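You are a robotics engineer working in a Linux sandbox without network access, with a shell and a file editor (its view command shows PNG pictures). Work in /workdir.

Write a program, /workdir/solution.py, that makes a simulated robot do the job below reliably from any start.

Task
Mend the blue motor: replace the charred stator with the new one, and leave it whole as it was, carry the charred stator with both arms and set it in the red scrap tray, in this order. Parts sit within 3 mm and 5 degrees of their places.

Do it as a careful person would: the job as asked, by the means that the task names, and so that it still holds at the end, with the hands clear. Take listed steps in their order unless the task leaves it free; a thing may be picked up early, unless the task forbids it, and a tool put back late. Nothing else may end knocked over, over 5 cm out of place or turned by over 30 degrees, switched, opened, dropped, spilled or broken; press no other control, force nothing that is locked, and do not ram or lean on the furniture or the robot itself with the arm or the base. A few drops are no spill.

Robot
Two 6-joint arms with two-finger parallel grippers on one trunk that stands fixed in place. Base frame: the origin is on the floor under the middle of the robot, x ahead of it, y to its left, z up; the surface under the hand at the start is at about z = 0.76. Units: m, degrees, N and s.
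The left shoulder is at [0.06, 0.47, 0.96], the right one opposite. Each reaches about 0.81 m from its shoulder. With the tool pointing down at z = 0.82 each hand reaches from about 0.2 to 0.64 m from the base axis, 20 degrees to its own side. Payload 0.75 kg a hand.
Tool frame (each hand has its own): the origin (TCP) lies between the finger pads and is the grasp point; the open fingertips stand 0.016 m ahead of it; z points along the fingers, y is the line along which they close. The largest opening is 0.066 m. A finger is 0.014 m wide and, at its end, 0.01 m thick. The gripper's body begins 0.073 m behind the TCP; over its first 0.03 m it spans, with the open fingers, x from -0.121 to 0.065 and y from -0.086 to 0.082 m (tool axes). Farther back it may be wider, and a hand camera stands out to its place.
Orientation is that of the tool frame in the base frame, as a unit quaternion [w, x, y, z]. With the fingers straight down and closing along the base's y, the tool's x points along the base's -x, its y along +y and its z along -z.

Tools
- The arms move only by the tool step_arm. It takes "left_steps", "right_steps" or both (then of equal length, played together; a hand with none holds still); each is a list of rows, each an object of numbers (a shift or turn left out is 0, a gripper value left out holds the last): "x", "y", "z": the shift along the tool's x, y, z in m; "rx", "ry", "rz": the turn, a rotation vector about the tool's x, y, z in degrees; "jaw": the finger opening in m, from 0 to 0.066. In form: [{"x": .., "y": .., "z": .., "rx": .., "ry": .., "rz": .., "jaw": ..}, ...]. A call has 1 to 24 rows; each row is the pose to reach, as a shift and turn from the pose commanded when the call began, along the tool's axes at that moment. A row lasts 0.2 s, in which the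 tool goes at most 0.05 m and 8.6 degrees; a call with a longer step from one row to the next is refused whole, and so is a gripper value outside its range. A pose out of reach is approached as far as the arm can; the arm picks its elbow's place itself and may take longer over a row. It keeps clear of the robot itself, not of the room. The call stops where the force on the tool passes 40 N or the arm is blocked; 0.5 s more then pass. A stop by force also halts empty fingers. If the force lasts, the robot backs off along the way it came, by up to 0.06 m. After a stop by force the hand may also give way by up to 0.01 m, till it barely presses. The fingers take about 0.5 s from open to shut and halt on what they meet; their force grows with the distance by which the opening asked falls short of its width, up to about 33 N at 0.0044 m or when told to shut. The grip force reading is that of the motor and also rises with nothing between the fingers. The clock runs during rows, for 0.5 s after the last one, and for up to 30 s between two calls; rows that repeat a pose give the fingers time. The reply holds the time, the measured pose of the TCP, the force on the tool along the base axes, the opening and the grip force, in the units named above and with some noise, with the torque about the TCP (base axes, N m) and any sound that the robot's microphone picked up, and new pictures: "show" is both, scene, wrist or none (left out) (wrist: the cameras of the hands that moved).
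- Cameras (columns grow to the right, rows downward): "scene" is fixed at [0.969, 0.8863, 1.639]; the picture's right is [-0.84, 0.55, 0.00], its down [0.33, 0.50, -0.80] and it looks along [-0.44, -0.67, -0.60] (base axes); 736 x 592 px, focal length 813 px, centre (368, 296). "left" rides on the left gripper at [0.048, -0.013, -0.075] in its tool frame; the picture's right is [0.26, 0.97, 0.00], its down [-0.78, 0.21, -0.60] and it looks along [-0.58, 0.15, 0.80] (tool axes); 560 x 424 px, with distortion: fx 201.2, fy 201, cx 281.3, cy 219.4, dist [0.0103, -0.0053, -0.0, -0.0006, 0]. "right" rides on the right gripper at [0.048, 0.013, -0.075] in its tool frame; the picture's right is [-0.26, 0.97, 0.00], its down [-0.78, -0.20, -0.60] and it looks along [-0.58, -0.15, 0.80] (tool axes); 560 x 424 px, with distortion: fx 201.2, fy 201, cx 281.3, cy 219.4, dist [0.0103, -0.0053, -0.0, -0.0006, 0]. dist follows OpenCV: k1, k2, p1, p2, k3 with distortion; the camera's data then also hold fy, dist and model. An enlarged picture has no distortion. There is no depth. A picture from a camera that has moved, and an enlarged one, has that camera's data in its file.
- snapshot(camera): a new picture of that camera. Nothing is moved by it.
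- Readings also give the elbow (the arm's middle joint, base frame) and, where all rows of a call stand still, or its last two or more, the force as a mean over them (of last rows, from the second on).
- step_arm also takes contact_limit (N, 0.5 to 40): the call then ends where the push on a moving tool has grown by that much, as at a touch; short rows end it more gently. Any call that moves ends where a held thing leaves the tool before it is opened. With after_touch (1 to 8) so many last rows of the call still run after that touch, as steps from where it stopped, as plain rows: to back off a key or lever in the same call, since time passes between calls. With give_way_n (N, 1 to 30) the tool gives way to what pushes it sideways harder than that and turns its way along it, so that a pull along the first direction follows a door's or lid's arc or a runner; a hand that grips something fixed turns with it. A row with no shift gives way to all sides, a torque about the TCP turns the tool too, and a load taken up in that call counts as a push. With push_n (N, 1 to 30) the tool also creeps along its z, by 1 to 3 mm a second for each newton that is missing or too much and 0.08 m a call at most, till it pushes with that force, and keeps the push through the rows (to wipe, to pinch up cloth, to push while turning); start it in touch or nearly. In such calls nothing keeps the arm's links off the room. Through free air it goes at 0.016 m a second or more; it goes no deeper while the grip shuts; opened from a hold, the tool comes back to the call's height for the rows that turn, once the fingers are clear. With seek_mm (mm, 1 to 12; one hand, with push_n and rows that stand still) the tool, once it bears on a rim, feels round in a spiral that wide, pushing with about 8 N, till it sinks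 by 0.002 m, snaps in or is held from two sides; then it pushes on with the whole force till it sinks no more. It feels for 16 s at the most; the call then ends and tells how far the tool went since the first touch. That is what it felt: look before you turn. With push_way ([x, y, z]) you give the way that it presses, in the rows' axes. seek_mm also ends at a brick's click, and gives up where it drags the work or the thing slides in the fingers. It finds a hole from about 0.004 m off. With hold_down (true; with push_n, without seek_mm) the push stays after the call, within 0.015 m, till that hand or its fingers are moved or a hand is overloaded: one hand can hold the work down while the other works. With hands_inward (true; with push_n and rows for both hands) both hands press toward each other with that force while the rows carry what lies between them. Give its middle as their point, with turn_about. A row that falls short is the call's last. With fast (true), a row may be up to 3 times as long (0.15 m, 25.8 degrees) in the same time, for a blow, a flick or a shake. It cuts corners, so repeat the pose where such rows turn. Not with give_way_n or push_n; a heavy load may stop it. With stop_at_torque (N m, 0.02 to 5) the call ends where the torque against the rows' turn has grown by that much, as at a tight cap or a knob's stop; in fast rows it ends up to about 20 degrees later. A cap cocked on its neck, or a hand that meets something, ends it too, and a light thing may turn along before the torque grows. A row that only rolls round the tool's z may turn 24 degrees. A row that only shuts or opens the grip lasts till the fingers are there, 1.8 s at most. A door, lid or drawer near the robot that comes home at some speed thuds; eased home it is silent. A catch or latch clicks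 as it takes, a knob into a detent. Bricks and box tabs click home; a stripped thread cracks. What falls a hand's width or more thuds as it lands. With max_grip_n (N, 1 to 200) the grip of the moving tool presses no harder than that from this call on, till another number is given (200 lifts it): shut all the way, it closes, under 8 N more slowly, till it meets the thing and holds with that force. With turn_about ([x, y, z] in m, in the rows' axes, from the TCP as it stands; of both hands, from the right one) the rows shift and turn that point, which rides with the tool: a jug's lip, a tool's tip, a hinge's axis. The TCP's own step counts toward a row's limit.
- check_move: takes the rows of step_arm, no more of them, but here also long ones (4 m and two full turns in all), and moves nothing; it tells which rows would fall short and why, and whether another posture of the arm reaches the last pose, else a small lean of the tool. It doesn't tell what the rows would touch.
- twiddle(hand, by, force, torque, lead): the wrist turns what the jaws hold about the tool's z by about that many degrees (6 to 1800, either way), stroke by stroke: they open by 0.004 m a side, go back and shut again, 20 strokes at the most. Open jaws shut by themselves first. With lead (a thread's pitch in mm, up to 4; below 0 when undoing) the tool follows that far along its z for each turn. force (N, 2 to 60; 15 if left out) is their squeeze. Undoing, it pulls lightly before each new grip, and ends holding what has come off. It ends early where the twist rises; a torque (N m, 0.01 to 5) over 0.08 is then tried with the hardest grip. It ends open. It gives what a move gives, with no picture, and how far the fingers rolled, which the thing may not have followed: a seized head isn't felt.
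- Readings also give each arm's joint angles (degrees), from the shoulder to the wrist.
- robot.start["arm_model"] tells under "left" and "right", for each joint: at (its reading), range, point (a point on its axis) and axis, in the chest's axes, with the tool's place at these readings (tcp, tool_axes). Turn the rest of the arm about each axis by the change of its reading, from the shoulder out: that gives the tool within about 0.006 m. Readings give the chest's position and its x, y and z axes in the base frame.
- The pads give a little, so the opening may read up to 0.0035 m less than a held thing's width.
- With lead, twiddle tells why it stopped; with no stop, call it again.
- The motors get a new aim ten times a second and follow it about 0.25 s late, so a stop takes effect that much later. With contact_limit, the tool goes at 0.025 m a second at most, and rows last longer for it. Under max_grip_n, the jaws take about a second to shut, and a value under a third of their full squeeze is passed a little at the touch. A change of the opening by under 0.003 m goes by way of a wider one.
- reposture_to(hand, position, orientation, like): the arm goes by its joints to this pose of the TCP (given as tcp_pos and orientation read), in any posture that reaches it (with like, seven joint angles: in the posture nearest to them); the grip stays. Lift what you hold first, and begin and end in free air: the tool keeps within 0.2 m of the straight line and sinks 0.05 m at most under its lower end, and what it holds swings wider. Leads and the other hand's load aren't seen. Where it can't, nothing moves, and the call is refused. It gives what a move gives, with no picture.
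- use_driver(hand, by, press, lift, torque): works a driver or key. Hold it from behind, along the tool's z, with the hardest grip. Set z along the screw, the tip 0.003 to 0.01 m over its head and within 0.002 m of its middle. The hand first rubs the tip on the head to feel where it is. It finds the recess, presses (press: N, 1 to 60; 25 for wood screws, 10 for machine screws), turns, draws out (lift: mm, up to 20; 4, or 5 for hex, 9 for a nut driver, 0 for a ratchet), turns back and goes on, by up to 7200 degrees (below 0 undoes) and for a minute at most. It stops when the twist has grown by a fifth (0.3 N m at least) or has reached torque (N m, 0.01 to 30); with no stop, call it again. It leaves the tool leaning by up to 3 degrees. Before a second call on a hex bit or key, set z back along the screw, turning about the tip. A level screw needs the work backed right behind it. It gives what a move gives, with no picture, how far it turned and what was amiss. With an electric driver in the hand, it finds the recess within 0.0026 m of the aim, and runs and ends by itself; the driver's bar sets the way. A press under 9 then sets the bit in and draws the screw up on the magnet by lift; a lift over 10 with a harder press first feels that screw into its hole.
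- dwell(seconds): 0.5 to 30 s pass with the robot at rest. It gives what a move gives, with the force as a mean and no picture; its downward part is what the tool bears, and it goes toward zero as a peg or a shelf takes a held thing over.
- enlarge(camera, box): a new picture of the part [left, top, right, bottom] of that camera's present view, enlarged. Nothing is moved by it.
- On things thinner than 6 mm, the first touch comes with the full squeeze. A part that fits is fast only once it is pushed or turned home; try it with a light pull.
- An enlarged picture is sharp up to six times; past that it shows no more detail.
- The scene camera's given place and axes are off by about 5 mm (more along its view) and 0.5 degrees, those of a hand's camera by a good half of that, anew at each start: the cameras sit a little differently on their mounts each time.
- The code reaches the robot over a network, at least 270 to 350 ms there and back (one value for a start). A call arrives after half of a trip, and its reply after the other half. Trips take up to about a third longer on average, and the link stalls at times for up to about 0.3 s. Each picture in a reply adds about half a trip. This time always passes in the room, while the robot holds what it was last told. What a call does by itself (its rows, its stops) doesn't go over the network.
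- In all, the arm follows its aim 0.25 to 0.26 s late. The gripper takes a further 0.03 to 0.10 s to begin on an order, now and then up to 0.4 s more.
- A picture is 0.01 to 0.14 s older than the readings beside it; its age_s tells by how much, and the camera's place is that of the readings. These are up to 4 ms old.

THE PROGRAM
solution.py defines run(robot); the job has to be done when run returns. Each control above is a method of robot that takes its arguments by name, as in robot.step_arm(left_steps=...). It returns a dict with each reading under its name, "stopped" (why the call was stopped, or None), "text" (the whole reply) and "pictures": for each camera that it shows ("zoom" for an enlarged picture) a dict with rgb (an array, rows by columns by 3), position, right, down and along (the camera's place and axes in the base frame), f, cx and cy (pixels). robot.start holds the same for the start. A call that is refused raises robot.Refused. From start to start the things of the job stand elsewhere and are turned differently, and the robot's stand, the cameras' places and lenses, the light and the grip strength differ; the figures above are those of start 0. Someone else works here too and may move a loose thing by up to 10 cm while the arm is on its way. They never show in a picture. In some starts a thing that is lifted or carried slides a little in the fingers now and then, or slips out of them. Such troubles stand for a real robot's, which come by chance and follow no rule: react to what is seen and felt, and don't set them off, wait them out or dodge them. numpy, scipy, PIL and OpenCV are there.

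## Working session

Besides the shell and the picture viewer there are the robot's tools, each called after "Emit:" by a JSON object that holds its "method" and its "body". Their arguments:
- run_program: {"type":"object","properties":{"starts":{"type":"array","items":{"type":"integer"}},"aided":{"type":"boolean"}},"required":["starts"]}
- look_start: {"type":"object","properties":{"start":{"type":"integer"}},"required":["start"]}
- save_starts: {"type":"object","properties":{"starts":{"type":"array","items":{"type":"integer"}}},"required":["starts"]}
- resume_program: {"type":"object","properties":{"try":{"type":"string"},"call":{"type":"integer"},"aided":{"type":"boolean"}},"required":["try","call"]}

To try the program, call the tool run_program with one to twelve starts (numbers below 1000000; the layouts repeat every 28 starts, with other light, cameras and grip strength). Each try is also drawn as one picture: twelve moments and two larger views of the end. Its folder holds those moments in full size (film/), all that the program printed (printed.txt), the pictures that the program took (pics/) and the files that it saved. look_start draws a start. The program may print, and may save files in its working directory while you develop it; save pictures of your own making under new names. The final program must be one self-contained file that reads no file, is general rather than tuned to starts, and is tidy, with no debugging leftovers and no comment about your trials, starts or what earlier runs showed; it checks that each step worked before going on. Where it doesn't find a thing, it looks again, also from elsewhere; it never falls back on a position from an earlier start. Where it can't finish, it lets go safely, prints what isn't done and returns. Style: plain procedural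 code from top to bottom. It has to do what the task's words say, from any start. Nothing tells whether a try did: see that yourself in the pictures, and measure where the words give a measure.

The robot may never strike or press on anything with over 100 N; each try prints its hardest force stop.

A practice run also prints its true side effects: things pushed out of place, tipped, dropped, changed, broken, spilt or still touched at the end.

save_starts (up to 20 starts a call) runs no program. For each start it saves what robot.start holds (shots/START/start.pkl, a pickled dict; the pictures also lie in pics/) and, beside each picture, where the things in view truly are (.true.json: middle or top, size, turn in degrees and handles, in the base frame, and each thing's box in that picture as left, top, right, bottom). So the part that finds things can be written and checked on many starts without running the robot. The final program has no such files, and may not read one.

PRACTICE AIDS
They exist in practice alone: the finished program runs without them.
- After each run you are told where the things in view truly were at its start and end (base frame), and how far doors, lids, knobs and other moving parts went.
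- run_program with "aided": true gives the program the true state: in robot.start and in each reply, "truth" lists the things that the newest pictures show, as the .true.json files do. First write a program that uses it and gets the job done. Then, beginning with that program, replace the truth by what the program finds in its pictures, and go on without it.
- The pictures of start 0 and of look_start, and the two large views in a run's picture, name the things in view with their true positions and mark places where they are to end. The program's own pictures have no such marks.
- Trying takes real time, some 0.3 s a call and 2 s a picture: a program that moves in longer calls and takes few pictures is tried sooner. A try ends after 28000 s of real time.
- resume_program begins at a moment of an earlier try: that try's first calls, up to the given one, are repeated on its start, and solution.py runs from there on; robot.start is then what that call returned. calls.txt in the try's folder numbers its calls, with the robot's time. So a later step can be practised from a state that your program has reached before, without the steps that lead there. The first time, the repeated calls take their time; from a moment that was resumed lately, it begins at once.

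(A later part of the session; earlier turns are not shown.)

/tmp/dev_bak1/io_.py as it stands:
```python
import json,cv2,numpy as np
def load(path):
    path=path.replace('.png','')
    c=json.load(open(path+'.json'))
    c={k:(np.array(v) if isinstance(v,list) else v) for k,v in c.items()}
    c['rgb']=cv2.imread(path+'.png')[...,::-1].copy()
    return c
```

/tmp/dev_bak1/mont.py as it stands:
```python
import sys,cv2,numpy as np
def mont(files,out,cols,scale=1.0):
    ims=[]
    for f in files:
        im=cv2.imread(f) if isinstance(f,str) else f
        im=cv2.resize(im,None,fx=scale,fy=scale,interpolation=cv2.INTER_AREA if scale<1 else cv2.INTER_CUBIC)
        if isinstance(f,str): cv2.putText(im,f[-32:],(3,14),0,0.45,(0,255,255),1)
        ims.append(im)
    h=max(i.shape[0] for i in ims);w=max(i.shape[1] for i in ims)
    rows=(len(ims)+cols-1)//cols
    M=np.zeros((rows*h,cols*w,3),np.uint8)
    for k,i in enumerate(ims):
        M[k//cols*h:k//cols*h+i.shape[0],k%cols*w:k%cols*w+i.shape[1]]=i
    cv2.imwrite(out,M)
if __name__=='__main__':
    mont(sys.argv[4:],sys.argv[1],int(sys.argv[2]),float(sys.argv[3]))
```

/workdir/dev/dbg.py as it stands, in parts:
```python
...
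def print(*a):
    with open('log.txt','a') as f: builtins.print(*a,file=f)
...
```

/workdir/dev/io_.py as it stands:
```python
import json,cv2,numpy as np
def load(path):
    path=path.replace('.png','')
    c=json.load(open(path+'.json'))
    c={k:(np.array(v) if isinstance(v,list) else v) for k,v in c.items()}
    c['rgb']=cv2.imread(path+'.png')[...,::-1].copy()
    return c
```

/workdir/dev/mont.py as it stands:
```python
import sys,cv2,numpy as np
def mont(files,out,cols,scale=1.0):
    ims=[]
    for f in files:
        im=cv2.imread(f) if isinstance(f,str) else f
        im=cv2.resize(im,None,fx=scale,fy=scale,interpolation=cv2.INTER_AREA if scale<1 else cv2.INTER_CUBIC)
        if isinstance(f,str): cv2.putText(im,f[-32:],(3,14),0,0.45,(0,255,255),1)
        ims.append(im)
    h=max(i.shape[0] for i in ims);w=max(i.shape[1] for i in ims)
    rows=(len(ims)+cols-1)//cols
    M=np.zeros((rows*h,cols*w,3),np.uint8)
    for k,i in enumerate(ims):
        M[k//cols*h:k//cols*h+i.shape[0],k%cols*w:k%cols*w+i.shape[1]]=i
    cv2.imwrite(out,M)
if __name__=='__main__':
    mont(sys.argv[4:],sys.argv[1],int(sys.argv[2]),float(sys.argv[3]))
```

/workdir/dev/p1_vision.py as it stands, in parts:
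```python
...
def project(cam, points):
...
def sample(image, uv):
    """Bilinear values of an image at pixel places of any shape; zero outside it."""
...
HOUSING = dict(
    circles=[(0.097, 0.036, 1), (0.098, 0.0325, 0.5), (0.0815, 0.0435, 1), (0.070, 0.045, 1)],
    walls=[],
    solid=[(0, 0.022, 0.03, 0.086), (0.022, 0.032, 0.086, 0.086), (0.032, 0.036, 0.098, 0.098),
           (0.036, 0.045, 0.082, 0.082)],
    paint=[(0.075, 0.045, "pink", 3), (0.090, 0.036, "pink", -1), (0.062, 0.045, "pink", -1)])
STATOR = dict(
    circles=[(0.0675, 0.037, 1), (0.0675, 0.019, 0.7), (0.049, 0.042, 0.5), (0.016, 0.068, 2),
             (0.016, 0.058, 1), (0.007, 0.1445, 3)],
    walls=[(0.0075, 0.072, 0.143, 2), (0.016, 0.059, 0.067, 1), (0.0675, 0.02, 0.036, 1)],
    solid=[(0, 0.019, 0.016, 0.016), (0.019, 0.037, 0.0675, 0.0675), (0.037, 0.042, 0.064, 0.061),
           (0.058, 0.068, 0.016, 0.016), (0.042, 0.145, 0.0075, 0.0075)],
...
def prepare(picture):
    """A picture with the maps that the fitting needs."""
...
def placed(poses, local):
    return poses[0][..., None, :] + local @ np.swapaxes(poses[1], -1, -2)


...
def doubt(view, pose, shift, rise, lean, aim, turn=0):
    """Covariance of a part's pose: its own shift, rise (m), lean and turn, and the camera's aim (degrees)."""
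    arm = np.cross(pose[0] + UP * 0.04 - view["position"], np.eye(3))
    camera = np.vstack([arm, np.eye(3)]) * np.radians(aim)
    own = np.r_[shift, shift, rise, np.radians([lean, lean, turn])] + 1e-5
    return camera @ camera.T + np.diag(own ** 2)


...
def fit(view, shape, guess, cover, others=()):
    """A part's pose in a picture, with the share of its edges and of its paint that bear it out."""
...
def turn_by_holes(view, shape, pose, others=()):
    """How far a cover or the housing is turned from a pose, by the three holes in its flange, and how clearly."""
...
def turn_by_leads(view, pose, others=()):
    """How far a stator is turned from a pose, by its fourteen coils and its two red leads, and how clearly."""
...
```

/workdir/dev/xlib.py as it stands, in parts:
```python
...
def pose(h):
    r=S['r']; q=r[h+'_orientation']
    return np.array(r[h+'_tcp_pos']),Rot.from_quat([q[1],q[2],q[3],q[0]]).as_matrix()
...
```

Emit:
{"method": "run_program", "body": {"starts": [0,8], "aided": true}}

```text
start 0: the program ran to its end; ended at 399 s after 237 calls; force stops 0; side effects: mf top is still touched; picture: runs/031_start0/film.png
truly, at the start (base frame, m): blue fan bottom cover middle [0.511, -0.281, 0.778], turned -90.0 degrees; new stator middle [0.509, 0.032, 0.853], turned -55.0 degrees; blue fan top cover middle [0.511, -0.281, 0.818], turned -90.0 degrees; charred stator middle [0.511, -0.281, 0.837], turned -90.0 degrees; scrap top [0.544, 0.28, 0.764], turned -85.0 degrees; stator rest middle [0.509, 0.032, 0.775], turned -55.0 degrees; red scrap tray middle [0.544, 0.28, 0.777], turned -85.0 degrees; grey fan top cover middle [0.758, -0.378, 0.833], turned 130.0 degrees; wire brush middle [0.685, 0.17, 0.78], turned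 87.0 degrees; grey fan stator middle [0.758, -0.378, 0.853], turned 130.0 degrees; grey fan bottom cover middle [0.758, -0.378, 0.794], turned 130.0 degrees; tare key middle [0.704, -0.142, 0.781], slid to -0.0 (shut 0.0, open 0.002)
truly, at the end (base frame, m): blue fan bottom cover middle [0.434, -0.152, 0.778], turned -85.0 degrees; new stator middle [0.434, -0.152, 0.837], turned -85.0 degrees; blue fan rotor ring middle [0.434, -0.152, 0.793], turned -85.0 degrees; blue fan top cover middle [0.434, -0.152, 0.818], turned -87.0 degrees; charred stator middle [0.434, 0.087, 0.832], turned -69.0 degrees; scrap top [0.544, 0.28, 0.764], turned -85.0 degrees; stator rest middle [0.549, -0.008, 0.775], turned -55.0 degrees; tare key middle [0.704, -0.142, 0.781], slid to -0.0 (shut 0.0, open 0.002); red scrap tray middle [0.544, 0.28, 0.777], turned -85.0 degrees; wire scale middle [0.794, -0.175, 0.777], turned 70.0 degrees; grey fan top cover middle [0.758, -0.378, 0.833], turned 130.0 degrees; grey fan stator middle [0.758, -0.378, 0.853], turned 130.0 degrees; grey fan bottom cover middle [0.758, -0.378, 0.794], turned 130.0 degrees; notebook middle [0.79, -0.341, 0.768], turned 50.0 degrees; fan canopy middle [0.835, -0.067, 0.785], turned 90.0 degrees; steel scale pan middle [0.86, -0.204, 0.816], turned 90.0 degrees
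truly, parts that move: tare key slides from 0 (shut) to 2 (open) mm: -0 at the start, -0 to -0 on the way, -0 at the end; turn counter turns from 0 (shut) to 360 (open) degrees: 0 at the start, 0 to 0 on the way, 0 at the end; combination pliers handle turns from 0 (shut) to 32 (open) degrees: 0 at the start, 0 to 0 on the way, 0 at the end

start 8: the program ran to its end; ended at 537 s after 305 calls; force stops 0; side effects: mf top is still touched; picture: runs/031_start8/film.png
truly, at the start (base frame, m): blue fan bottom cover middle [0.558, -0.193, 0.778], turned -92.0 degrees; new stator middle [0.571, -0.003, 0.853], turned -91.0 degrees; blue fan top cover middle [0.558, -0.193, 0.818], turned -92.0 degrees; charred stator middle [0.558, -0.193, 0.837], turned -92.0 degrees; scrap top [0.581, 0.195, 0.764], turned -82.0 degrees; stator rest middle [0.571, -0.003, 0.775], turned -91.0 degrees; red scrap tray middle [0.581, 0.195, 0.777], turned -82.0 degrees
truly, at the end (base frame, m): blue fan bottom cover middle [0.486, -0.131, 0.778], turned -88.0 degrees; new stator middle [0.487, -0.13, 0.837], turned -112.0 degrees; blue fan rotor ring middle [0.486, -0.131, 0.793], turned -88.0 degrees; blue fan top cover middle [0.492, -0.128, 0.893], turned -89.0 degrees; charred stator middle [0.477, 0.099, 0.832], turned -73.0 degrees; scrap top [0.58, 0.29, 0.764], turned -81.0 degrees; stator rest middle [0.597, 0.007, 0.775], turned -91.0 degrees; tare key middle [0.754, -0.192, 0.781], slid to -0.0 (shut 0.0, open 0.002); red scrap tray middle [0.58, 0.29, 0.777], turned -81.0 degrees; wire brush middle [0.735, 0.12, 0.78], turned 87.0 degrees; paint brush middle [0.8, 0.08, 0.768], turned 98.0 degrees; wire scale middle [0.844, -0.225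, 0.777], turned 70.0 degrees; fan canopy middle [0.885, -0.117, 0.785], turned 90.0 degrees; grey fan top cover middle [0.808, -0.428, 0.833], turned 130.0 degrees
truly, parts that move: tare key slides from 0 (shut) to 2 (open) mm: -0 at the start, -0 to -0 on the way, -0 at the end; turn counter turns from 0 (shut) to 360 (open) degrees: 0 at the start, 0 to 0 on the way, 0 at the end
```

```bash
cd /workdir; cat > dev/lg.sh <<'E'
#!/bin/bash
# lg.sh RUN FROM [TO] [WIDTH]: a trimmed piece of a log
sed -n "/$2/,${3:-\$}p" /workdir/runs/$1/log.txt | sed -E 's/^(== [a-z_ ]+call [0-9]+ t=[0-9.]+).*/\1/; s/ +/ /g; s/\[ /[/g; s/ \]/]/g; s/([\[ -])0\./\1./g' | cut -c1-${4:-200}
E
chmod +x dev/lg.sh; dev/lg.sh 031_start0 "== pop" "/== take_out/" | cut -c1-150|head -16;  dev/lg.sh 031_start0 "== over"
```

```text
== pop call 63 t=95.6
 g 64 [.4363 -.1466 .7962] r F[-9 -4 16] lag[0 1 -6] o43.0 T top [.441 -.146 .796] y-87 t0 | bott [.441 -.146 .76] y-87 t0
 g 65 [.4359 -.1466 .7963] r F[-5 -3 7] lag[0 1 0] o43.0 T top [.441 -.146 .796] y-86 t0 | bott [.441 -.146 .76] y-86 t0
 g 66 [.4346 -.1474 .7962] r F[-4 -2 0] lag[2 1 6] o43.0 T top [.44 -.147 .796] y-85 t0 | bott [.44 -.147 .76] y-85 t0
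 g 67 [.4325 -.1492 .7962] r F[-3 -3 -4] lag[4 3 12] o43.0 T top [.437 -.149 .796] y-85 t0 | bott [.437 -.149 .76] y-85 t0
 g 68 [.4309 -.1507 .7964] r F[-2 -1 -11] lag[5 5 18] o43.0 T top [.436 -.15 .796] y-85 t0 | bott [.436 -.15 .76] y-85 t0
 g 69 [.4281 -.1531 .7967] r F[-4 -4 -16] lag[8 7 24] o43.0 T top [.432 -.153 .796] y-85 t0 | bott [.432 -.153 .76] y-85 t0
 TEXT 103.9 heard: pop
 g 70 [.428 -.1532 .7994] r F[0 1 -8] lag[8 7 27] o43.2 T top [.432 -.153 .798] y-85 t0 | bott [.432 -.153 .76] y-85 t0
 g 71 [.4285 -.1529 .8038] r F[0 -1 -8] lag[8 7 29] o43.2 T top [.433 -.153 .802] y-85 t1 | bott [.432 -.153 .76] y-85 t0
 g 72 [.4317 -.1507 .8319] r F[8 7 -6] lag[4 4 23] o43.2 T top [.438 -.149 .82] y-89 t5 | bott [.432 -.153 .76] y-85 t0
 g 73 [.4282 -.1529 .852] r F[0 1 -8] lag[5 5 27] o43.2 T top [.434 -.152 .843] y-88 t4 | bott [.432 -.153 .76] y-85 t0
 g 74 [.4285 -.1515 .8965] r F[1 1 -8] lag[5 4 26] o43.2 T top [.434 -.15 .887] y-88 t4 | bott [.432 -.153 .76] y-85 t0
 g 75 [.4302 -.15 .9297] r F[1 1 -8] lag[3 1 28] o43.2 T top [.435 -.148 .92] y-88 t4 | bott [.432 -.153 .76] y-85 t0
 g 76 [.4954 -.3797 .9403] r F[6 2 -4] lag[2 1 18] o43.2 T top [.502 -.376 .924] y-88 t6 | bott [.432 -.153 .76] y-85 t0
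 g 77 [.4919 -.3818 .8095] r F[1 -1 0] lag[4 2 4] o43.2 T top [.5 -.38 .794] y-89 t7 | bott [.432 -.153 .76] y-85 t0
== over call 152 t=262.9
 g 153 [.4228 -.1563 .8202] l F[-3 4 0] lag[2 -2 16] o14.4 r F[1 -1 -4] lag[-1 7 15] o14.5 T new [.429 -.157 .819] y-71 t1 | bott [.429 -.153 .76] y-84 t0
 g 154 [.4206 -.1552 .8096] l F[-5 9 -2] lag[3 -1 16] o14.3 r F[-2 -4 -4] lag[2 7 15] o14.5 T new [.426 -.155 .808] y-71 t1 | bott [.429 -.153 .76] y-84 t0
 g 155 [.4205 -.1556 .7999] l F[-2 2 0] lag[5 0 16] o14.3 r F[-3 -4 -2] lag[4 8 15] o14.5 T new [.426 -.156 .799] y-71 t1 | bott [.429 -.153 .76] y-84 t0
 g 156 [.4222 -.1552 .7906] l F[-2 3 0] lag[5 0 15] o14.4 r F[-4 -6 -4] lag[4 8 14] o14.5 T new [.428 -.155 .79] y-71 t0 | bott [.429 -.153 .76] y-84 t0
 g 157 [.4219 -.1551 .7796] l F[0 0 0] lag[6 0 16] o14.3 r F[-2 -2 -3] lag[5 9 15] o14.5 T new [.428 -.156 .779] y-71 t0 | bott [.429 -.153 .76] y-84 t0
 g 158 [.4226 -.1532 .7708] l F[-6 8 1] lag[6 -1 15] o14.3 r F[-5 -4 1] lag[4 7 14] o14.5 T new [.429 -.154 .77] y-71 t0 | bott [.429 -.153 .76] y-84 t0
 g 159 [.4231 -.1536 .765] l F[-4 8 2] lag[6 -1 14] o14.4 r F[-4 -5 1] lag[4 7 13] o14.5 T new [.429 -.154 .764] y-71 t0 | bott [.429 -.153 .76] y-84 t0
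 g 160 [.425 -.1539 .765] l F[-6 12 7] lag[4 -1 7] o14.3 r F[-7 -7 8] lag[3 6 6] o14.5 T new [.431 -.154 .764] y-71 t1 | bott [.43 -.153 .76] y-84 t0
 g 161 [.4281 -.1539 .7649] l F[-5 10 8] lag[0 -1 0] o14.3 r F[-9 -9 14] lag[0 6 -1] o14.5 T new [.433 -.154 .763] y-72 t1 | bott [.432 -.153 .76] y-85 t0
 g 162 [.4295 -.1537 .765] l F[-5 12 10] lag[-3 -2 -7] o14.4 r F[-12 -12 17] lag[-4 6 -8] o14.6 T new [.434 -.154 .763] y-71 t2 | bott [.432 -.153 .76] y-85 t0
== put_in_new call 165 t=283.9
 V 41 c170 housing .74 .72 4.59 [.4315 -.1444 .7682] lean [. .]
 FOUND housing [.4262 -.1547 .76] y-85.0 t0.1 T bott [.432 -.153 .76] y-85 t0
 V 42 c171 new stator .74 .95 2.50 [.4271 -.1538 .7648] lean [. -.]
 V 43 c171 new stator .76 .95 2.50 [.4263 -.1542 .764] lean [.2 -.4]
 FOUND new stator [.4273 -.1535 .765] y-72.0 t0.0 T new [.432 -.153 .765] y-71 t0
== turn_new call 171 t=293.2
 V 44 c172 housing .77 .71 3.94 [.4317 -.1442 .7684] lean [. .]
 FOUND housing [.4262 -.1547 .76] y-85.0 t0.1 T bott [.432 -.153 .76] y-85 t0
 V 45 c173 new stator .74 .92 2.50 [.4272 -.1534 .7651] lean [.1 -.]
 V 46 c173 new stator .77 .92 2.50 [.426 -.1544 .7638] lean [.2 -.4]
 FOUND new stator [.4271 -.1535 .765] y-72.2 t0.1 T new [.432 -.153 .765] y-71 t0
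 V 47 c176 right .78 .85 [.4372 -.1575 .7681] lean [-1. .7]
 V 48 c178 right .73 .87 [.4332 -.1537 .7663] lean [. -.1]
tip r t=307.8 p=[.4342 -.1534 .8967] a=[0 0 -7] F=[1 1 5] o=0.0146 lag=[1 1 3] w=72
turned r t=309.0 p=[.4343 -.1531 .8967] a=[0 0 5] F=[-4 -5 2] o=0.0146 lag=[1 0 3] w=72
 T new [.433 -.154 .764] y-83 t1 | bott [.432 -.153 .76] y-85 t0
turned r t=310.0 p=[.4337 -.1525 .897] a=[0 0 6] F=[-4 -4 4] o=0.0146 lag=[2 0 3] w=72
 T new [.433 -.153 .764] y-84 t0 | bott [.432 -.153 .76] y-85 t0
== turn_new call 183 t=311.4
 V 49 c186 housing .73 .73 4.41 [.4316 -.1443 .7683] lean [. .]
 FOUND housing [.4262 -.1547 .76] y-85.0 t0.0 T bott [.432 -.153 .76] y-85 t0
 V 50 c187 new stator .70 .93 1.50 [.4267 -.1542 .7642] lean [. -.]
 V 51 c187 new stator .75 .93 1.97 [.4258 -.1545 .7636] lean [.2 -.3]
 FOUND new stator [.4272 -.1532 .765] y-85.1 t0.0 T new [.432 -.153 .765] y-85 t0
== end call 188 t=315.4
 V 52 c189 housing .74 .73 4.22 [.4317 -.1442 .7684] lean [. .]
 FOUND housing [.4262 -.1547 .76] y-85.0 t0.1 T bott [.432 -.153 .76] y-85 t0
 V 53 c190 cover .59 1.00 5.83 [.501 -.3728 .7641] lean [. .1]
 FOUND cover [.4987 -.379 .76] y-85.5 t0.1 T top [.504 -.378 .76] y-87 t0
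 V 54 c191 new stator .71 .92 1.51 [.4269 -.1539 .7645] lean [. -.]
 V 55 c191 new stator .74 .93 1.96 [.4258 -.1546 .7634] lean [.2 -.4]
 FOUND new stator [.4272 -.1533 .765] y-85.1 t0.0 T new [.432 -.153 .765] y-85 t0
 V 56 c194 right .79 .88 [.4331 -.1534 .7659] lean [.2 -.4]
 V 57 c196 right .75 .86 [.4331 -.1541 .7659] lean [.1 .3]
tip seen [.4333 -.1531 .7659] [.432 -.153 .765]
 V 58 c200 right .68 .95 [.5045 -.3822 .761] lean [-.2 1.2]
 V 59 c202 right .69 .95 [.4999 -.3798 .7619] lean [1.3 .5]
 V 60 c204 right .61 .95 [.5031 -.3776 .7614] lean [.2 -.1]
down r t=341.5 p=[.505 -.3771 .807] a=[-4 -2 -28] F=[2 0 2] o=0.0552 lag=[1 1 3] w=48
down r t=342.7 p=[.5057 -.3767 .8062] a=[-5 -2 -28] F=[-1 0 13] o=0.0559 lag=[0 1 -3] w=48
down r t=343.9 p=[.5077 -.3765 .8059] a=[-5 -2 -28] F=[-6 -2 26] o=0.0558 lag=[-2 1 -8] w=47
hub r t=345.6 p=[.5091 -.3751 .807] a=[-6 -2 -28] F=[-8 -2 21] o=0.0436 lag=[-3 0 -9] w=47
== cover gripped call 209 t=345.6
 g 210 [.4843 -.382 .7783] r F[0 0 -8] lag[11 3 22] o43.3 T top [.494 -.379 .776] y-87 t1 | bott [.432 -.153 .76] y-85 t0
 g 211 [.4947 -.3794 .8031] r F[2 1 -7] lag[11 2 23] o43.3 T top [.506 -.377 .797] y-87 t3 | bott [.432 -.153 .76] y-85 t0
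 g 212 [.4993 -.3785 .8277] r F[1 0 -8] lag[9 2 23] o43.3 T top [.51 -.376 .82] y-87 t3 | bott [.432 -.153 .76] y-85 t0
 g 213 [.5003 -.3782 .8517] r F[0 1 -8] lag[8 1 24] o43.3 T top [.511 -.375 .845] y-87 t3 | bott [.432 -.153 .76] y-85 t0
 g 214 [.4999 -.3783 .8751] r F[0 1 -8] lag[7 0 25] o43.3 T top [.511 -.375 .868] y-87 t3 | bott [.432 -.153 .76] y-85 t0
 g 215 [.5006 -.3786 .8986] r F[2 1 -8] lag[5 0 25] o43.3 T top [.512 -.375 .891] y-86 t3 | bott [.432 -.153 .76] y-85 t0
 g 216 [.4999 -.3787 .922] r F[1 1 -8] lag[5 0 25] o43.3 T top [.51 -.375 .915] y-86 t3 | bott [.432 -.153 .76] y-85 t0
 g 217 [.5003 -.3786 .9331] r F[1 0 -8] lag[3 0 25] o43.3 T top [.511 -.375 .926] y-86 t3 | bott [.432 -.153 .76] y-85 t0
 g 218 [.4274 -.1551 .9486] r F[-8 -7 -7] lag[3 2 12] o43.3 T top [.437 -.153 .942] y-85 t3 | bott [.432 -.153 .76] y-85 t0
== cover over call 218 t=368.7
 V 61 c219 held .71 .95 [.4399 -.1522 .9491] lean [-4.2 -.4]
 g 220 [.4351 -.1511 .9485] r F[-3 -2 -3] lag[1 0 8] o43.3 T top [.435 -.151 .942] y-86 t3 | bott [.432 -.153 .76] y-85 t0
 g 221 [.434 -.1525 .9462] r F[1 1 0] lag[1 -1 7] o43.3 T top [.434 -.152 .94] y-86 t2 | bott [.432 -.153 .76] y-85 t0
 g 222 [.4326 -.1544 .9349] r F[2 1 1] lag[2 0 6] o43.3 T top [.432 -.154 .93] y-86 t2 | bott [.432 -.153 .76] y-85 t0
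 g 223 [.433 -.1535 .9229] r F[2 1 1] lag[2 0 6] o43.3 T top [.433 -.153 .918] y-85 t2 | bott [.432 -.153 .76] y-85 t0
 g 224 [.4334 -.154 .9115] r F[1 1 0] lag[1 1 5] o43.3 T top [.433 -.154 .907] y-86 t2 | bott [.432 -.153 .76] y-85 t0
 g 225 [.4329 -.1543 .8983] r F[1 1 0] lag[2 2 7] o43.3 T top [.433 -.154 .892] y-86 t2 | bott [.432 -.153 .76] y-85 t0
 g 226 [.4337 -.1533 .8866] r F[2 1 0] lag[1 2 6] o43.3 T top [.434 -.153 .881] y-86 t2 | bott [.432 -.153 .76] y-85 t0
 g 227 [.4337 -.1526 .8748] r F[1 1 0] lag[1 1 6] o43.3 T top [.434 -.153 .87] y-86 t2 | bott [.432 -.153 .76] y-85 t0
 g 228 [.4327 -.1534 .8627] r F[1 1 0] lag[2 2 6] o43.3 T top [.433 -.153 .858] y-86 t2 | bott [.432 -.153 .76] y-85 t0
 g 229 [.4331 -.1529 .851] r F[1 1 0] lag[2 1 6] o43.3 T top [.433 -.153 .846] y-86 t2 | bott [.432 -.153 .76] y-85 t0
 g 230 [.4322 -.1534 .8384] r F[2 1 -1] lag[3 2 7] o43.3 T top [.433 -.154 .833] y-86 t2 | bott [.432 -.153 .76] y-85 t0
 g 231 [.4328 -.1528 .8264] r F[1 1 0] lag[3 1 7] o43.3 T top [.433 -.153 .822] y-86 t2 | bott [.432 -.153 .76] y-85 t0
 g 232 [.433 -.1538 .8142] r F[0 0 0] lag[3 2 7] o43.3 T top [.434 -.155 .81] y-87 t1 | bott [.432 -.153 .76] y-85 t0
 g 233 [.4324 -.1524 .8021] r F[0 0 1] lag[4 1 7] o43.3 T top [.432 -.153 .799] y-87 t1 | bott [.432 -.153 .76] y-85 t0
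 g 234 [.4323 -.1522 .7979] r F[-1 -1 4] lag[4 0 4] o43.3 T top [.433 -.153 .796] y-87 t0 | bott [.432 -.153 .76] y-85 t0
 TEXT 396.2 heard: snap
 g 235 [.4324 -.1522 .7965] r F[-4 -4 14] lag[5 0 -2] o43.3 T top [.432 -.153 .796] y-87 t0 | bott [.432 -.153 .76] y-85 t0
 g 236 [.4337 -.1512 .7966] r F[-14 -12 21] lag[4 -2 -9] o43.3 T top [.434 -.152 .796] y-87 t0 | bott [.434 -.152 .76] y-85 t0
left over .0005730906740597508
== lowered call 236 t=397.6
```

```bash
cd /workdir; dev/lg.sh 031_start8 "== pop" "/== take_out/" | cut -c1-150|head -16;  dev/lg.sh 031_start8 "== over" | grep -v "^ V" | sed 's/F\[[^]]*\] //g; s/o[0-9.]* //g' | cut -c1-170
```

```text
== pop call 79 t=131.4
 g 80 [.4747 -.1301 .7957] r F[-6 -5 12] lag[-2 0 -5] o43.8 T top [.486 -.128 .796] y-89 t0 | bott [.486 -.128 .76] y-89 t0
 g 81 [.4746 -.1301 .7959] r F[0 1 4] lag[-2 0 0] o43.8 T top [.486 -.128 .796] y-89 t0 | bott [.486 -.128 .76] y-89 t0
 g 82 [.4731 -.131 .7958] r F[0 0 -1] lag[0 1 7] o43.8 T top [.484 -.129 .796] y-88 t0 | bott [.484 -.129 .76] y-88 t0
 g 83 [.4709 -.1331 .7957] r F[0 1 -4] lag[2 3 13] o43.8 T top [.482 -.131 .796] y-88 t0 | bott [.482 -.131 .76] y-88 t0
 g 84 [.4685 -.1348 .7956] r F[0 -1 -8] lag[4 5 19] o43.8 T top [.479 -.133 .796] y-88 t0 | bott [.479 -.133 .76] y-88 t0
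 TEXT 139.4 heard: pop
 g 85 [.4676 -.1356 .7986] r F[-3 -3 -6] lag[5 5 22] o43.8 T top [.478 -.134 .798] y-88 t0 | bott [.478 -.134 .76] y-88 t0
 g 86 [.4674 -.1357 .8007] r F[2 0 -8] lag[5 5 26] o43.8 T top [.478 -.134 .799] y-88 t1 | bott [.478 -.134 .76] y-88 t0
 g 87 [.4675 -.1357 .8042] r F[0 0 -9] lag[5 5 28] o43.8 T top [.478 -.134 .802] y-87 t1 | bott [.478 -.134 .76] y-88 t0
 g 88 [.4687 -.1349 .826] r F[10 8 -6] lag[4 5 28] o43.8 T top [.481 -.133 .816] y-92 t4 | bott [.478 -.134 .76] y-88 t0
 g 89 [.4671 -.1366 .8526] r F[1 1 -7] lag[5 6 32] o43.8 T top [.48 -.134 .842] y-93 t4 | bott [.478 -.134 .76] y-88 t0
 g 90 [.47 -.133 .8946] r F[2 3 -8] lag[2 3 33] o43.8 T top [.482 -.13 .884] y-92 t4 | bott [.478 -.134 .76] y-88 t0
 g 91 [.469 -.1328 .9315] r F[3 2 -7] lag[2 1 32] o43.8 T top [.481 -.13 .921] y-92 t4 | bott [.478 -.134 .76] y-88 t0
 g 93 [.5355 -.3723 .9405] r F[4 1 -5] lag[2 1 23] o43.8 T top [.546 -.363 .923] y-92 t7 | bott [.478 -.134 .76] y-88 t0
 g 94 [.5356 -.3737 .8125] r F[1 1 0] lag[3 2 5] o43.8 T top [.547 -.366 .794] y-93 t7 | bott [.478 -.134 .76] y-88 t0
== over call 174 t=317.6
 g 175 [.4664 -.1404 .8292] l lag[7 1 18] r lag[3 3 13] T new [.481 -.138 .827] y-106 t1 | bott [.477 -.134 .76] y-88 t0
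 g 176 [.465 -.1393 .8185] l lag[8 2 19] r lag[4 3 14] T new [.479 -.137 .818] y-106 t0 | bott [.477 -.134 .76] y-88 t0
 g 177 [.4653 -.1391 .8077] l lag[9 3 20] r lag[5 4 15] T new [.479 -.137 .807] y-106 t0 | bott [.477 -.134 .76] y-88 t0
 g 178 [.4663 -.138 .7978] l lag[9 2 20] r lag[5 3 15] T new [.48 -.136 .797] y-107 t0 | bott [.477 -.134 .76] y-88 t0
 g 179 [.467 -.1386 .7873] l lag[9 2 20] r lag[5 4 15] T new [.481 -.136 .786] y-107 t1 | bott [.477 -.134 .76] y-88 t0
 g 180 [.4662 -.1386 .7763] l lag[10 3 21] r lag[5 4 16] T new [.481 -.137 .775] y-107 t1 | bott [.479 -.135 .76] y-88 t0
 g 181 [.4664 -.1384 .7722] l lag[10 2 18] r lag[5 4 13] T new [.481 -.136 .77] y-107 t1 | bott [.479 -.135 .76] y-88 t0
 g 182 [.4692 -.1381 .772] l lag[7 2 11] r lag[3 4 6] T new [.483 -.136 .771] y-107 t1 | bott [.481 -.135 .76] y-88 t0
 g 183 [.476 -.137 .7723] l lag[8 2 11] r lag[4 3 6] T new [.49 -.135 .771] y-107 t1 | bott [.487 -.134 .76] y-88 t0
 g 184 [.4775 -.1349 .7725] l lag[4 5 11] r lag[0 6 5] T new [.491 -.134 .77] y-107 t1 | bott [.488 -.134 .76] y-88 t0
 g 185 [.4719 -.1296 .7658] l lag[4 2 18] r lag[0 4 12] T new [.486 -.129 .762] y-108 t2 | bott [.486 -.131 .76] y-88 t0
 g 187 [.4714 -.1324 .7655] l lag[5 0 11] r lag[1 1 6] T new [.485 -.131 .764] y-109 t1 | bott [.486 -.131 .76] y-88 t0
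 g 188 [.4719 -.133 .7649] l lag[4 2 4] r lag[-1 3 -1] T new [.486 -.131 .764] y-109 t0 | bott [.486 -.131 .76] y-88 t0
 g 189 [.4739 -.1319 .7649] l lag[1 2 -3] r lag[-3 3 -8] T new [.487 -.13 .764] y-109 t1 | bott [.486 -.131 .76] y-88 t0
== put_in_new call 192 t=346.8
 FOUND housing [.4755 -.1354 .76] y-87.0 t0.0 T bott [.486 -.131 .76] y-88 t0
 FOUND new stator [.4763 -.134 .765] y-113.4 t0.0 T new [.486 -.131 .765] y-109 t0
== turn_new call 198 t=356.8
 FOUND housing [.4755 -.1354 .76] y-87.0 t0.0 T bott [.486 -.131 .76] y-88 t0
 FOUND new stator [.4764 -.1339 .765] y-113.4 t0.0 T new [.486 -.131 .765] y-109 t0
tip r t=378.5 p=[.4852 -.125 .9016] a=[0 0 13] F=[-4 -3 2] o=0.0144 lag=[1 0 5] w=80
turned r t=380.2 p=[.487 -.1265 .9015] a=[0 0 -12] F=[7 6 10] o=0.0144 lag=[0 1 5] w=80
 T new [.487 -.132 .763] y-85 t1 | bott [.486 -.131 .76] y-88 t0
turned r t=381.3 p=[.4865 -.127 .9015] a=[0 0 -14] F=[7 7 9] o=0.0144 lag=[-2 3 5] w=79
 T new [.487 -.132 .764] y-83 t1 | bott [.486 -.131 .76] y-88 t0
== turn_new call 213 t=382.6
 FOUND housing [.4755 -.1354 .76] y-87.0 t0.0 T bott [.486 -.131 .76] y-88 t0
 FOUND new stator [.4761 -.1342 .765] y-113.4 t0.0 T new [.486 -.131 .765] y-83 t0
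tip r t=400.2 p=[.4866 -.1237 .8969] a=[0 0 13] F=[-6 -4 0] o=0.0146 lag=[3 2 7] w=80
turned r t=401.9 p=[.4898 -.1242 .8969] a=[0 0 -12] F=[-1 -2 4] o=0.0146 lag=[0 3 7] w=79
 T new [.488 -.132 .763] y-59 t1 | bott [.486 -.131 .76] y-88 t0
turned r t=403.1 p=[.4885 -.1239 .897] a=[0 0 -13] F=[9 7 7] o=0.0146 lag=[-2 3 7] w=78
 T new [.487 -.132 .764] y-58 t1 | bott [.486 -.131 .76] y-88 t0
== turn_new call 227 t=404.6
 FOUND housing [.4756 -.1354 .76] y-87.0 t0.0 T bott [.486 -.131 .76] y-88 t0
 FOUND new stator [.4763 -.1343 .765] y-58.5 t0.0 T new [.486 -.131 .765] y-58 t0
tip r t=424.0 p=[.4847 -.1259 .8975] a=[0 0 -14] F=[-8 -7 0] o=0.0143 lag=[1 2 6] w=79
turned r t=425.9 p=[.483 -.1234 .8976] a=[1 0 13] F=[-8 -7 0] o=0.0142 lag=[2 0 6] w=81
 T new [.485 -.13 .763] y-84 t1 | bott [.486 -.131 .76] y-88 t0
turned r t=427.0 p=[.4834 -.1234 .8976] a=[0 0 14] F=[8 6 10] o=0.0142 lag=[4 -3 6] w=81
 T new [.485 -.13 .763] y-84 t1 | bott [.486 -.131 .76] y-88 t0
== turn_new call 242 t=428.3
 FOUND housing [.4755 -.1354 .76] y-87.0 t0.0 T bott [.486 -.131 .76] y-88 t0
 FOUND new stator [.4762 -.1341 .765] y-58.5 t0.0 T new [.486 -.131 .765] y-84 t0
tip r t=450.4 p=[.4861 -.1253 .8976] a=[0 0 -14] F=[-8 -7 1] o=0.0146 lag=[3 3 11] w=78
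turned r t=452.1 p=[.4854 -.1227 .8978] a=[0 1 14] F=[-5 -3 1] o=0.0146 lag=[4 0 11] w=80
 T new [.486 -.13 .763] y-112 t1 | bott [.486 -.131 .76] y-88 t0
turned r t=453.1 p=[.4851 -.1231 .8978] a=[0 1 14] F=[-6 -4 0] o=0.0146 lag=[5 -2 11] w=80
 T new [.486 -.13 .764] y-112 t1 | bott [.486 -.131 .76] y-88 t0
== end call 262 t=458.9
 FOUND housing [.4755 -.1354 .76] y-87.0 t0.0 T bott [.486 -.131 .76] y-88 t0
 FOUND cover [.5406 -.368 .76] y-92.0 t0.1 T top [.548 -.365 .76] y-94 t0
 FOUND new stator [.4761 -.1341 .765] y-115.4 t0.0 T new [.486 -.131 .765] y-112 t0
tip seen [.487 -.124 .765] [.486 -.131 .765]
down r t=485.9 p=[.5471 -.3634 .8095] a=[-6 -3 -21] F=[-2 -1 2] o=0.0556 lag=[3 2 4] w=48
down r t=487.2 p=[.5482 -.3622 .8077] a=[-7 -3 -21] F=[-6 -3 7] o=0.0554 lag=[3 2 0] w=47
down r t=488.6 p=[.5503 -.3619 .8074] a=[-7 -2 -21] F=[-8 -1 16] o=0.0558 lag=[1 2 -6] w=47
hub r t=490.4 p=[.5523 -.3609 .8081] a=[-7 -2 -21] F=[-9 -3 16] o=0.0437 lag=[-1 1 -7] w=46
== cover gripped call 283 t=490.4
 g 284 [.5294 -.3695 .7773] r lag[10 3 26] T top [.541 -.365 .776] y-94 t1 | bott [.486 -.131 .76] y-88 t0
 g 285 [.5409 -.3668 .8017] r lag[6 1 24] T top [.554 -.362 .792] y-94 t4 | bott [.486 -.131 .76] y-88 t0
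 g 286 [.5394 -.3674 .8222] r lag[7 1 28] T top [.552 -.362 .815] y-94 t3 | bott [.486 -.131 .76] y-88 t0
 g 287 [.54 -.3678 .8423] r lag[8 1 28] T top [.553 -.362 .834] y-94 t3 | bott [.486 -.131 .76] y-88 t0
 g 288 [.5414 -.368 .8623] r lag[7 1 28] T top [.555 -.362 .853] y-94 t3 | bott [.486 -.131 .76] y-88 t0
 g 289 [.5424 -.3675 .8816] r lag[5 0 29] T top [.555 -.362 .874] y-94 t3 | bott [.486 -.131 .76] y-88 t0
 g 290 [.541 -.3683 .9018] r lag[5 1 28] T top [.554 -.363 .893] y-94 t3 | bott [.486 -.131 .76] y-88 t0
 g 291 [.5434 -.3677 .9221] r lag[3 0 28] T top [.556 -.362 .914] y-94 t3 | bott [.486 -.131 .76] y-88 t0
 g 292 [.542 -.368 .9331] r lag[2 0 28] T top [.555 -.362 .925] y-94 t3 | bott [.486 -.131 .76] y-88 t0
 g 294 [.4764 -.1338 .951] r lag[2 0 13] T top [.491 -.133 .943] y-88 t4 | bott [.486 -.131 .76] y-88 t0
== cover over call 294 t=517.5
 g 296 [.4867 -.1247 .9494] r lag[2 1 12] T top [.49 -.13 .94] y-88 t3 | bott [.486 -.131 .76] y-88 t0
 g 297 [.4871 -.1243 .9394] r lag[2 1 10] T top [.491 -.13 .931] y-88 t3 | bott [.486 -.131 .76] y-88 t0
 g 298 [.4878 -.1238 .9295] r lag[1 1 8] T top [.491 -.13 .922] y-89 t3 | bott [.486 -.131 .76] y-88 t0
 g 299 [.4873 -.1241 .9147] r lag[1 1 11] T top [.491 -.13 .908] y-89 t2 | bott [.486 -.131 .76] y-88 t0
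 g 300 [.4863 -.1246 .8983] r lag[2 2 16] T top [.49 -.131 .891] y-89 t2 | bott [.486 -.131 .76] y-88 t0
 g 301 [.4871 -.124 .8904] r lag[1 1 11] T top [.491 -.13 .882] y-89 t3 | bott [.486 -.131 .76] y-88 t0
 g 302 [.4871 -.1238 .8827] r lag[1 1 7] T top [.491 -.13 .874] y-89 t3 | bott [.486 -.131 .76] y-88 t0
 g 303 [.4872 -.1235 .8743] r lag[1 1 4] T top [.491 -.129 .865] y-89 t3 | bott [.486 -.131 .76] y-88 t0
 g 304 [.4889 -.1226 .874] r lag[-1 0 -8] T top [.492 -.128 .87] y-89 t1 | bott [.486 -.131 .76] y-88 t0
left over .07802018474114547
== lowered call 304 t=535.2
```

```bash
cd /workdir; dev/lg.sh 031_start8 "== turn_new call 213" | grep "^ V" | head -40 | cut -c1-100; ls runs/031_start8/pics | grep png | tail -42 | tr '\n' ' '; python3 - <<'E'
import pickle
f=open('/workdir/runs/031_start8/states.pkl','rb')
while True:
    try: k,b=pickle.load(f)
    except EOFError: break
T=pickle.loads(b)['TRUTH'];print(T['blue fan rotor ring'])
E
```

```text
 V 52 c216 housing .79 .62 11.74 [.4801 -.1298 .7656] lean [. .]
 V 53 c217 new stator .75 .84 .44 [.475 -.1355 .7636] lean [. -.]
 V 54 c217 new stator .78 .84 .38 [.4746 -.1357 .7631] lean [-.1 -.3]
 V 55 c220 right .79 .35 [.49 -.1249 .7577] lean [-1.4 -.3]
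 V 56 c222 right .80 .92 [.4816 -.1249 .7639] lean [.7 -.]
 V 57 c230 housing .79 .60 11.88 [.4801 -.1297 .7657] lean [. .]
 V 58 c231 new stator .83 .87 2.56 [.475 -.1359 .7634] lean [. -.]
 V 59 c231 new stator .82 .87 2.54 [.4749 -.1359 .7633] lean [. -.]
 V 60 c234 right .72 .88 [.4825 -.1276 .7665] lean [.5 .3]
 V 61 c236 right .84 .86 [.4845 -.1292 .7676] lean [-.2 .7]
 V 62 c245 housing .79 .59 11.75 [.48 -.1298 .7656] lean [-. .]
 V 63 c246 new stator .78 .85 .43 [.4752 -.1354 .7637] lean [. -.]
 V 64 c246 new stator .77 .85 .38 [.4744 -.136 .7629] lean [. -.2]
 V 65 c249 right .83 .92 [.4836 -.123 .7667] lean [.2 -1.]
 V 66 c251 right .75 .87 [.4848 -.128 .7665] lean [-.2 .1]
 V 67 c263 housing .79 .60 11.45 [.48 -.1298 .7656] lean [-. .]
 V 68 c264 cover .53 .97 3.91 [.5434 -.3625 .764] lean [.1 .1]
 V 69 c265 new stator .74 .89 2.10 [.4745 -.136 .7631] lean [-. -.]
 V 70 c265 new stator .75 .90 1.61 [.4745 -.136 .7628] lean [-.1 -.2]
 V 71 c268 right .80 .87 [.4839 -.1265 .7674] lean [1.3 1.1]
 V 72 c270 right .83 .85 [.4863 -.1234 .765] lean [.2 -.2]
 V 73 c274 right .82 .99 [.5547 -.363 .7643] lean [-2.4 .3]
 V 74 c276 right .83 1.00 [.5445 -.3663 .765] lean [.7 1.2]
 V 75 c278 right .76 .99 [.5462 -.3628 .7634] lean [.1 -.]
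 V 76 c295 held .68 .94 [.4891 -.1265 .9533] lean [-3. -.8]
135_left.png 137_right.png 138_left.png 140_right.png 141_left.png 179_zoom.png 180_zoom.png 181_zoom.png 185_left.png 186_right.png 189_left.png 190_right.png 192_left.png 193_right.png 233_zoom.png 234_zoom.png 235_zoom.png 236_zoom.png 239_right.png 242_right.png 253_zoom.png 254_zoom.png 258_right.png 260_right.png 268_zoom.png 269_zoom.png 273_right.png 275_right.png 284_zoom.png 285_zoom.png 289_right.png 291_right.png 302_scene.png 303_zoom.png 304_zoom.png 305_zoom.png 308_right.png 310_right.png 314_right.png 316_right.png 318_right.png 337_right.png {'name': 'blue fan rotor ring', 'centre': [0.486, -0.131, 0.793], 'size': [0.163, 0.163, 0.026], 'yaw': -88.0, 'tilt': 0, 'foot_top_z': [0.78, 0.805]}
```

```bash
cd /workdir; cat > dev/t8.py <<'E'
from vt import *
import json
def topv(view,pose,h,R=0.1,res=0.0005,key='rgb'):
    a=np.arange(R,-R,-res);X,Y=np.meshgrid(a,a,indexing='ij')
    P=pose[0]+np.stack([X,Y,np.full_like(X,h)],-1)
    return sample(view[key],project(view,P))[...,::-1]
ims=[]
for f,g,y in (('236_zoom',(0.48,-0.13,0.765),-109),('254_zoom',(0.48,-0.13,0.765),-83),('242_right',(0.486,-0.125,0.765),-109),('260_right',(0.486,-0.125,0.765),-83)):
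    v=prepare(load(f'/workdir/runs/031_start8/pics/{f}'));g=(np.array(g),np.eye(3))
    p,sh,pa=fit(v,STATOR,g,doubt(v,g,0.015,0.01,0.2,3*('right' in f)))
    print(f,p[0],round(sh,2),y,np.round(turn_by_leads(v,p),2),np.round(turn_by_holes(v,HOUSING,(p[0]-0.005*p[1][:,2],p[1])),2))
    a=np.arange(0.1,-0.1,-0.00045);X,Y=np.meshgrid(a,a,indexing='ij')
    ims.append(sample(v['rgb'],project(v,placed(p,np.stack([X,Y,np.full_like(X,0.044)],-1))))[...,::-1].copy())
mont(ims,'/workdir/dev/m1.png',4,1.0)
E
python3 dev/t8.py
```

```text
236_zoom [ 0.4949 -0.1388  0.7633] 0.69 -109 [-112.58    2.33] [33.   12.94]
254_zoom [ 0.495  -0.1386  0.7638] 0.71 -83 [-118.67    0.21] [33.   14.07]
242_right [ 0.4931 -0.1296  0.7669] 0.72 -109 [-107.93    3.05] [33.   18.12]
260_right [ 0.492  -0.1295  0.7665] 0.77 -83 [-82.05   2.72] [33.5  16.53]
```

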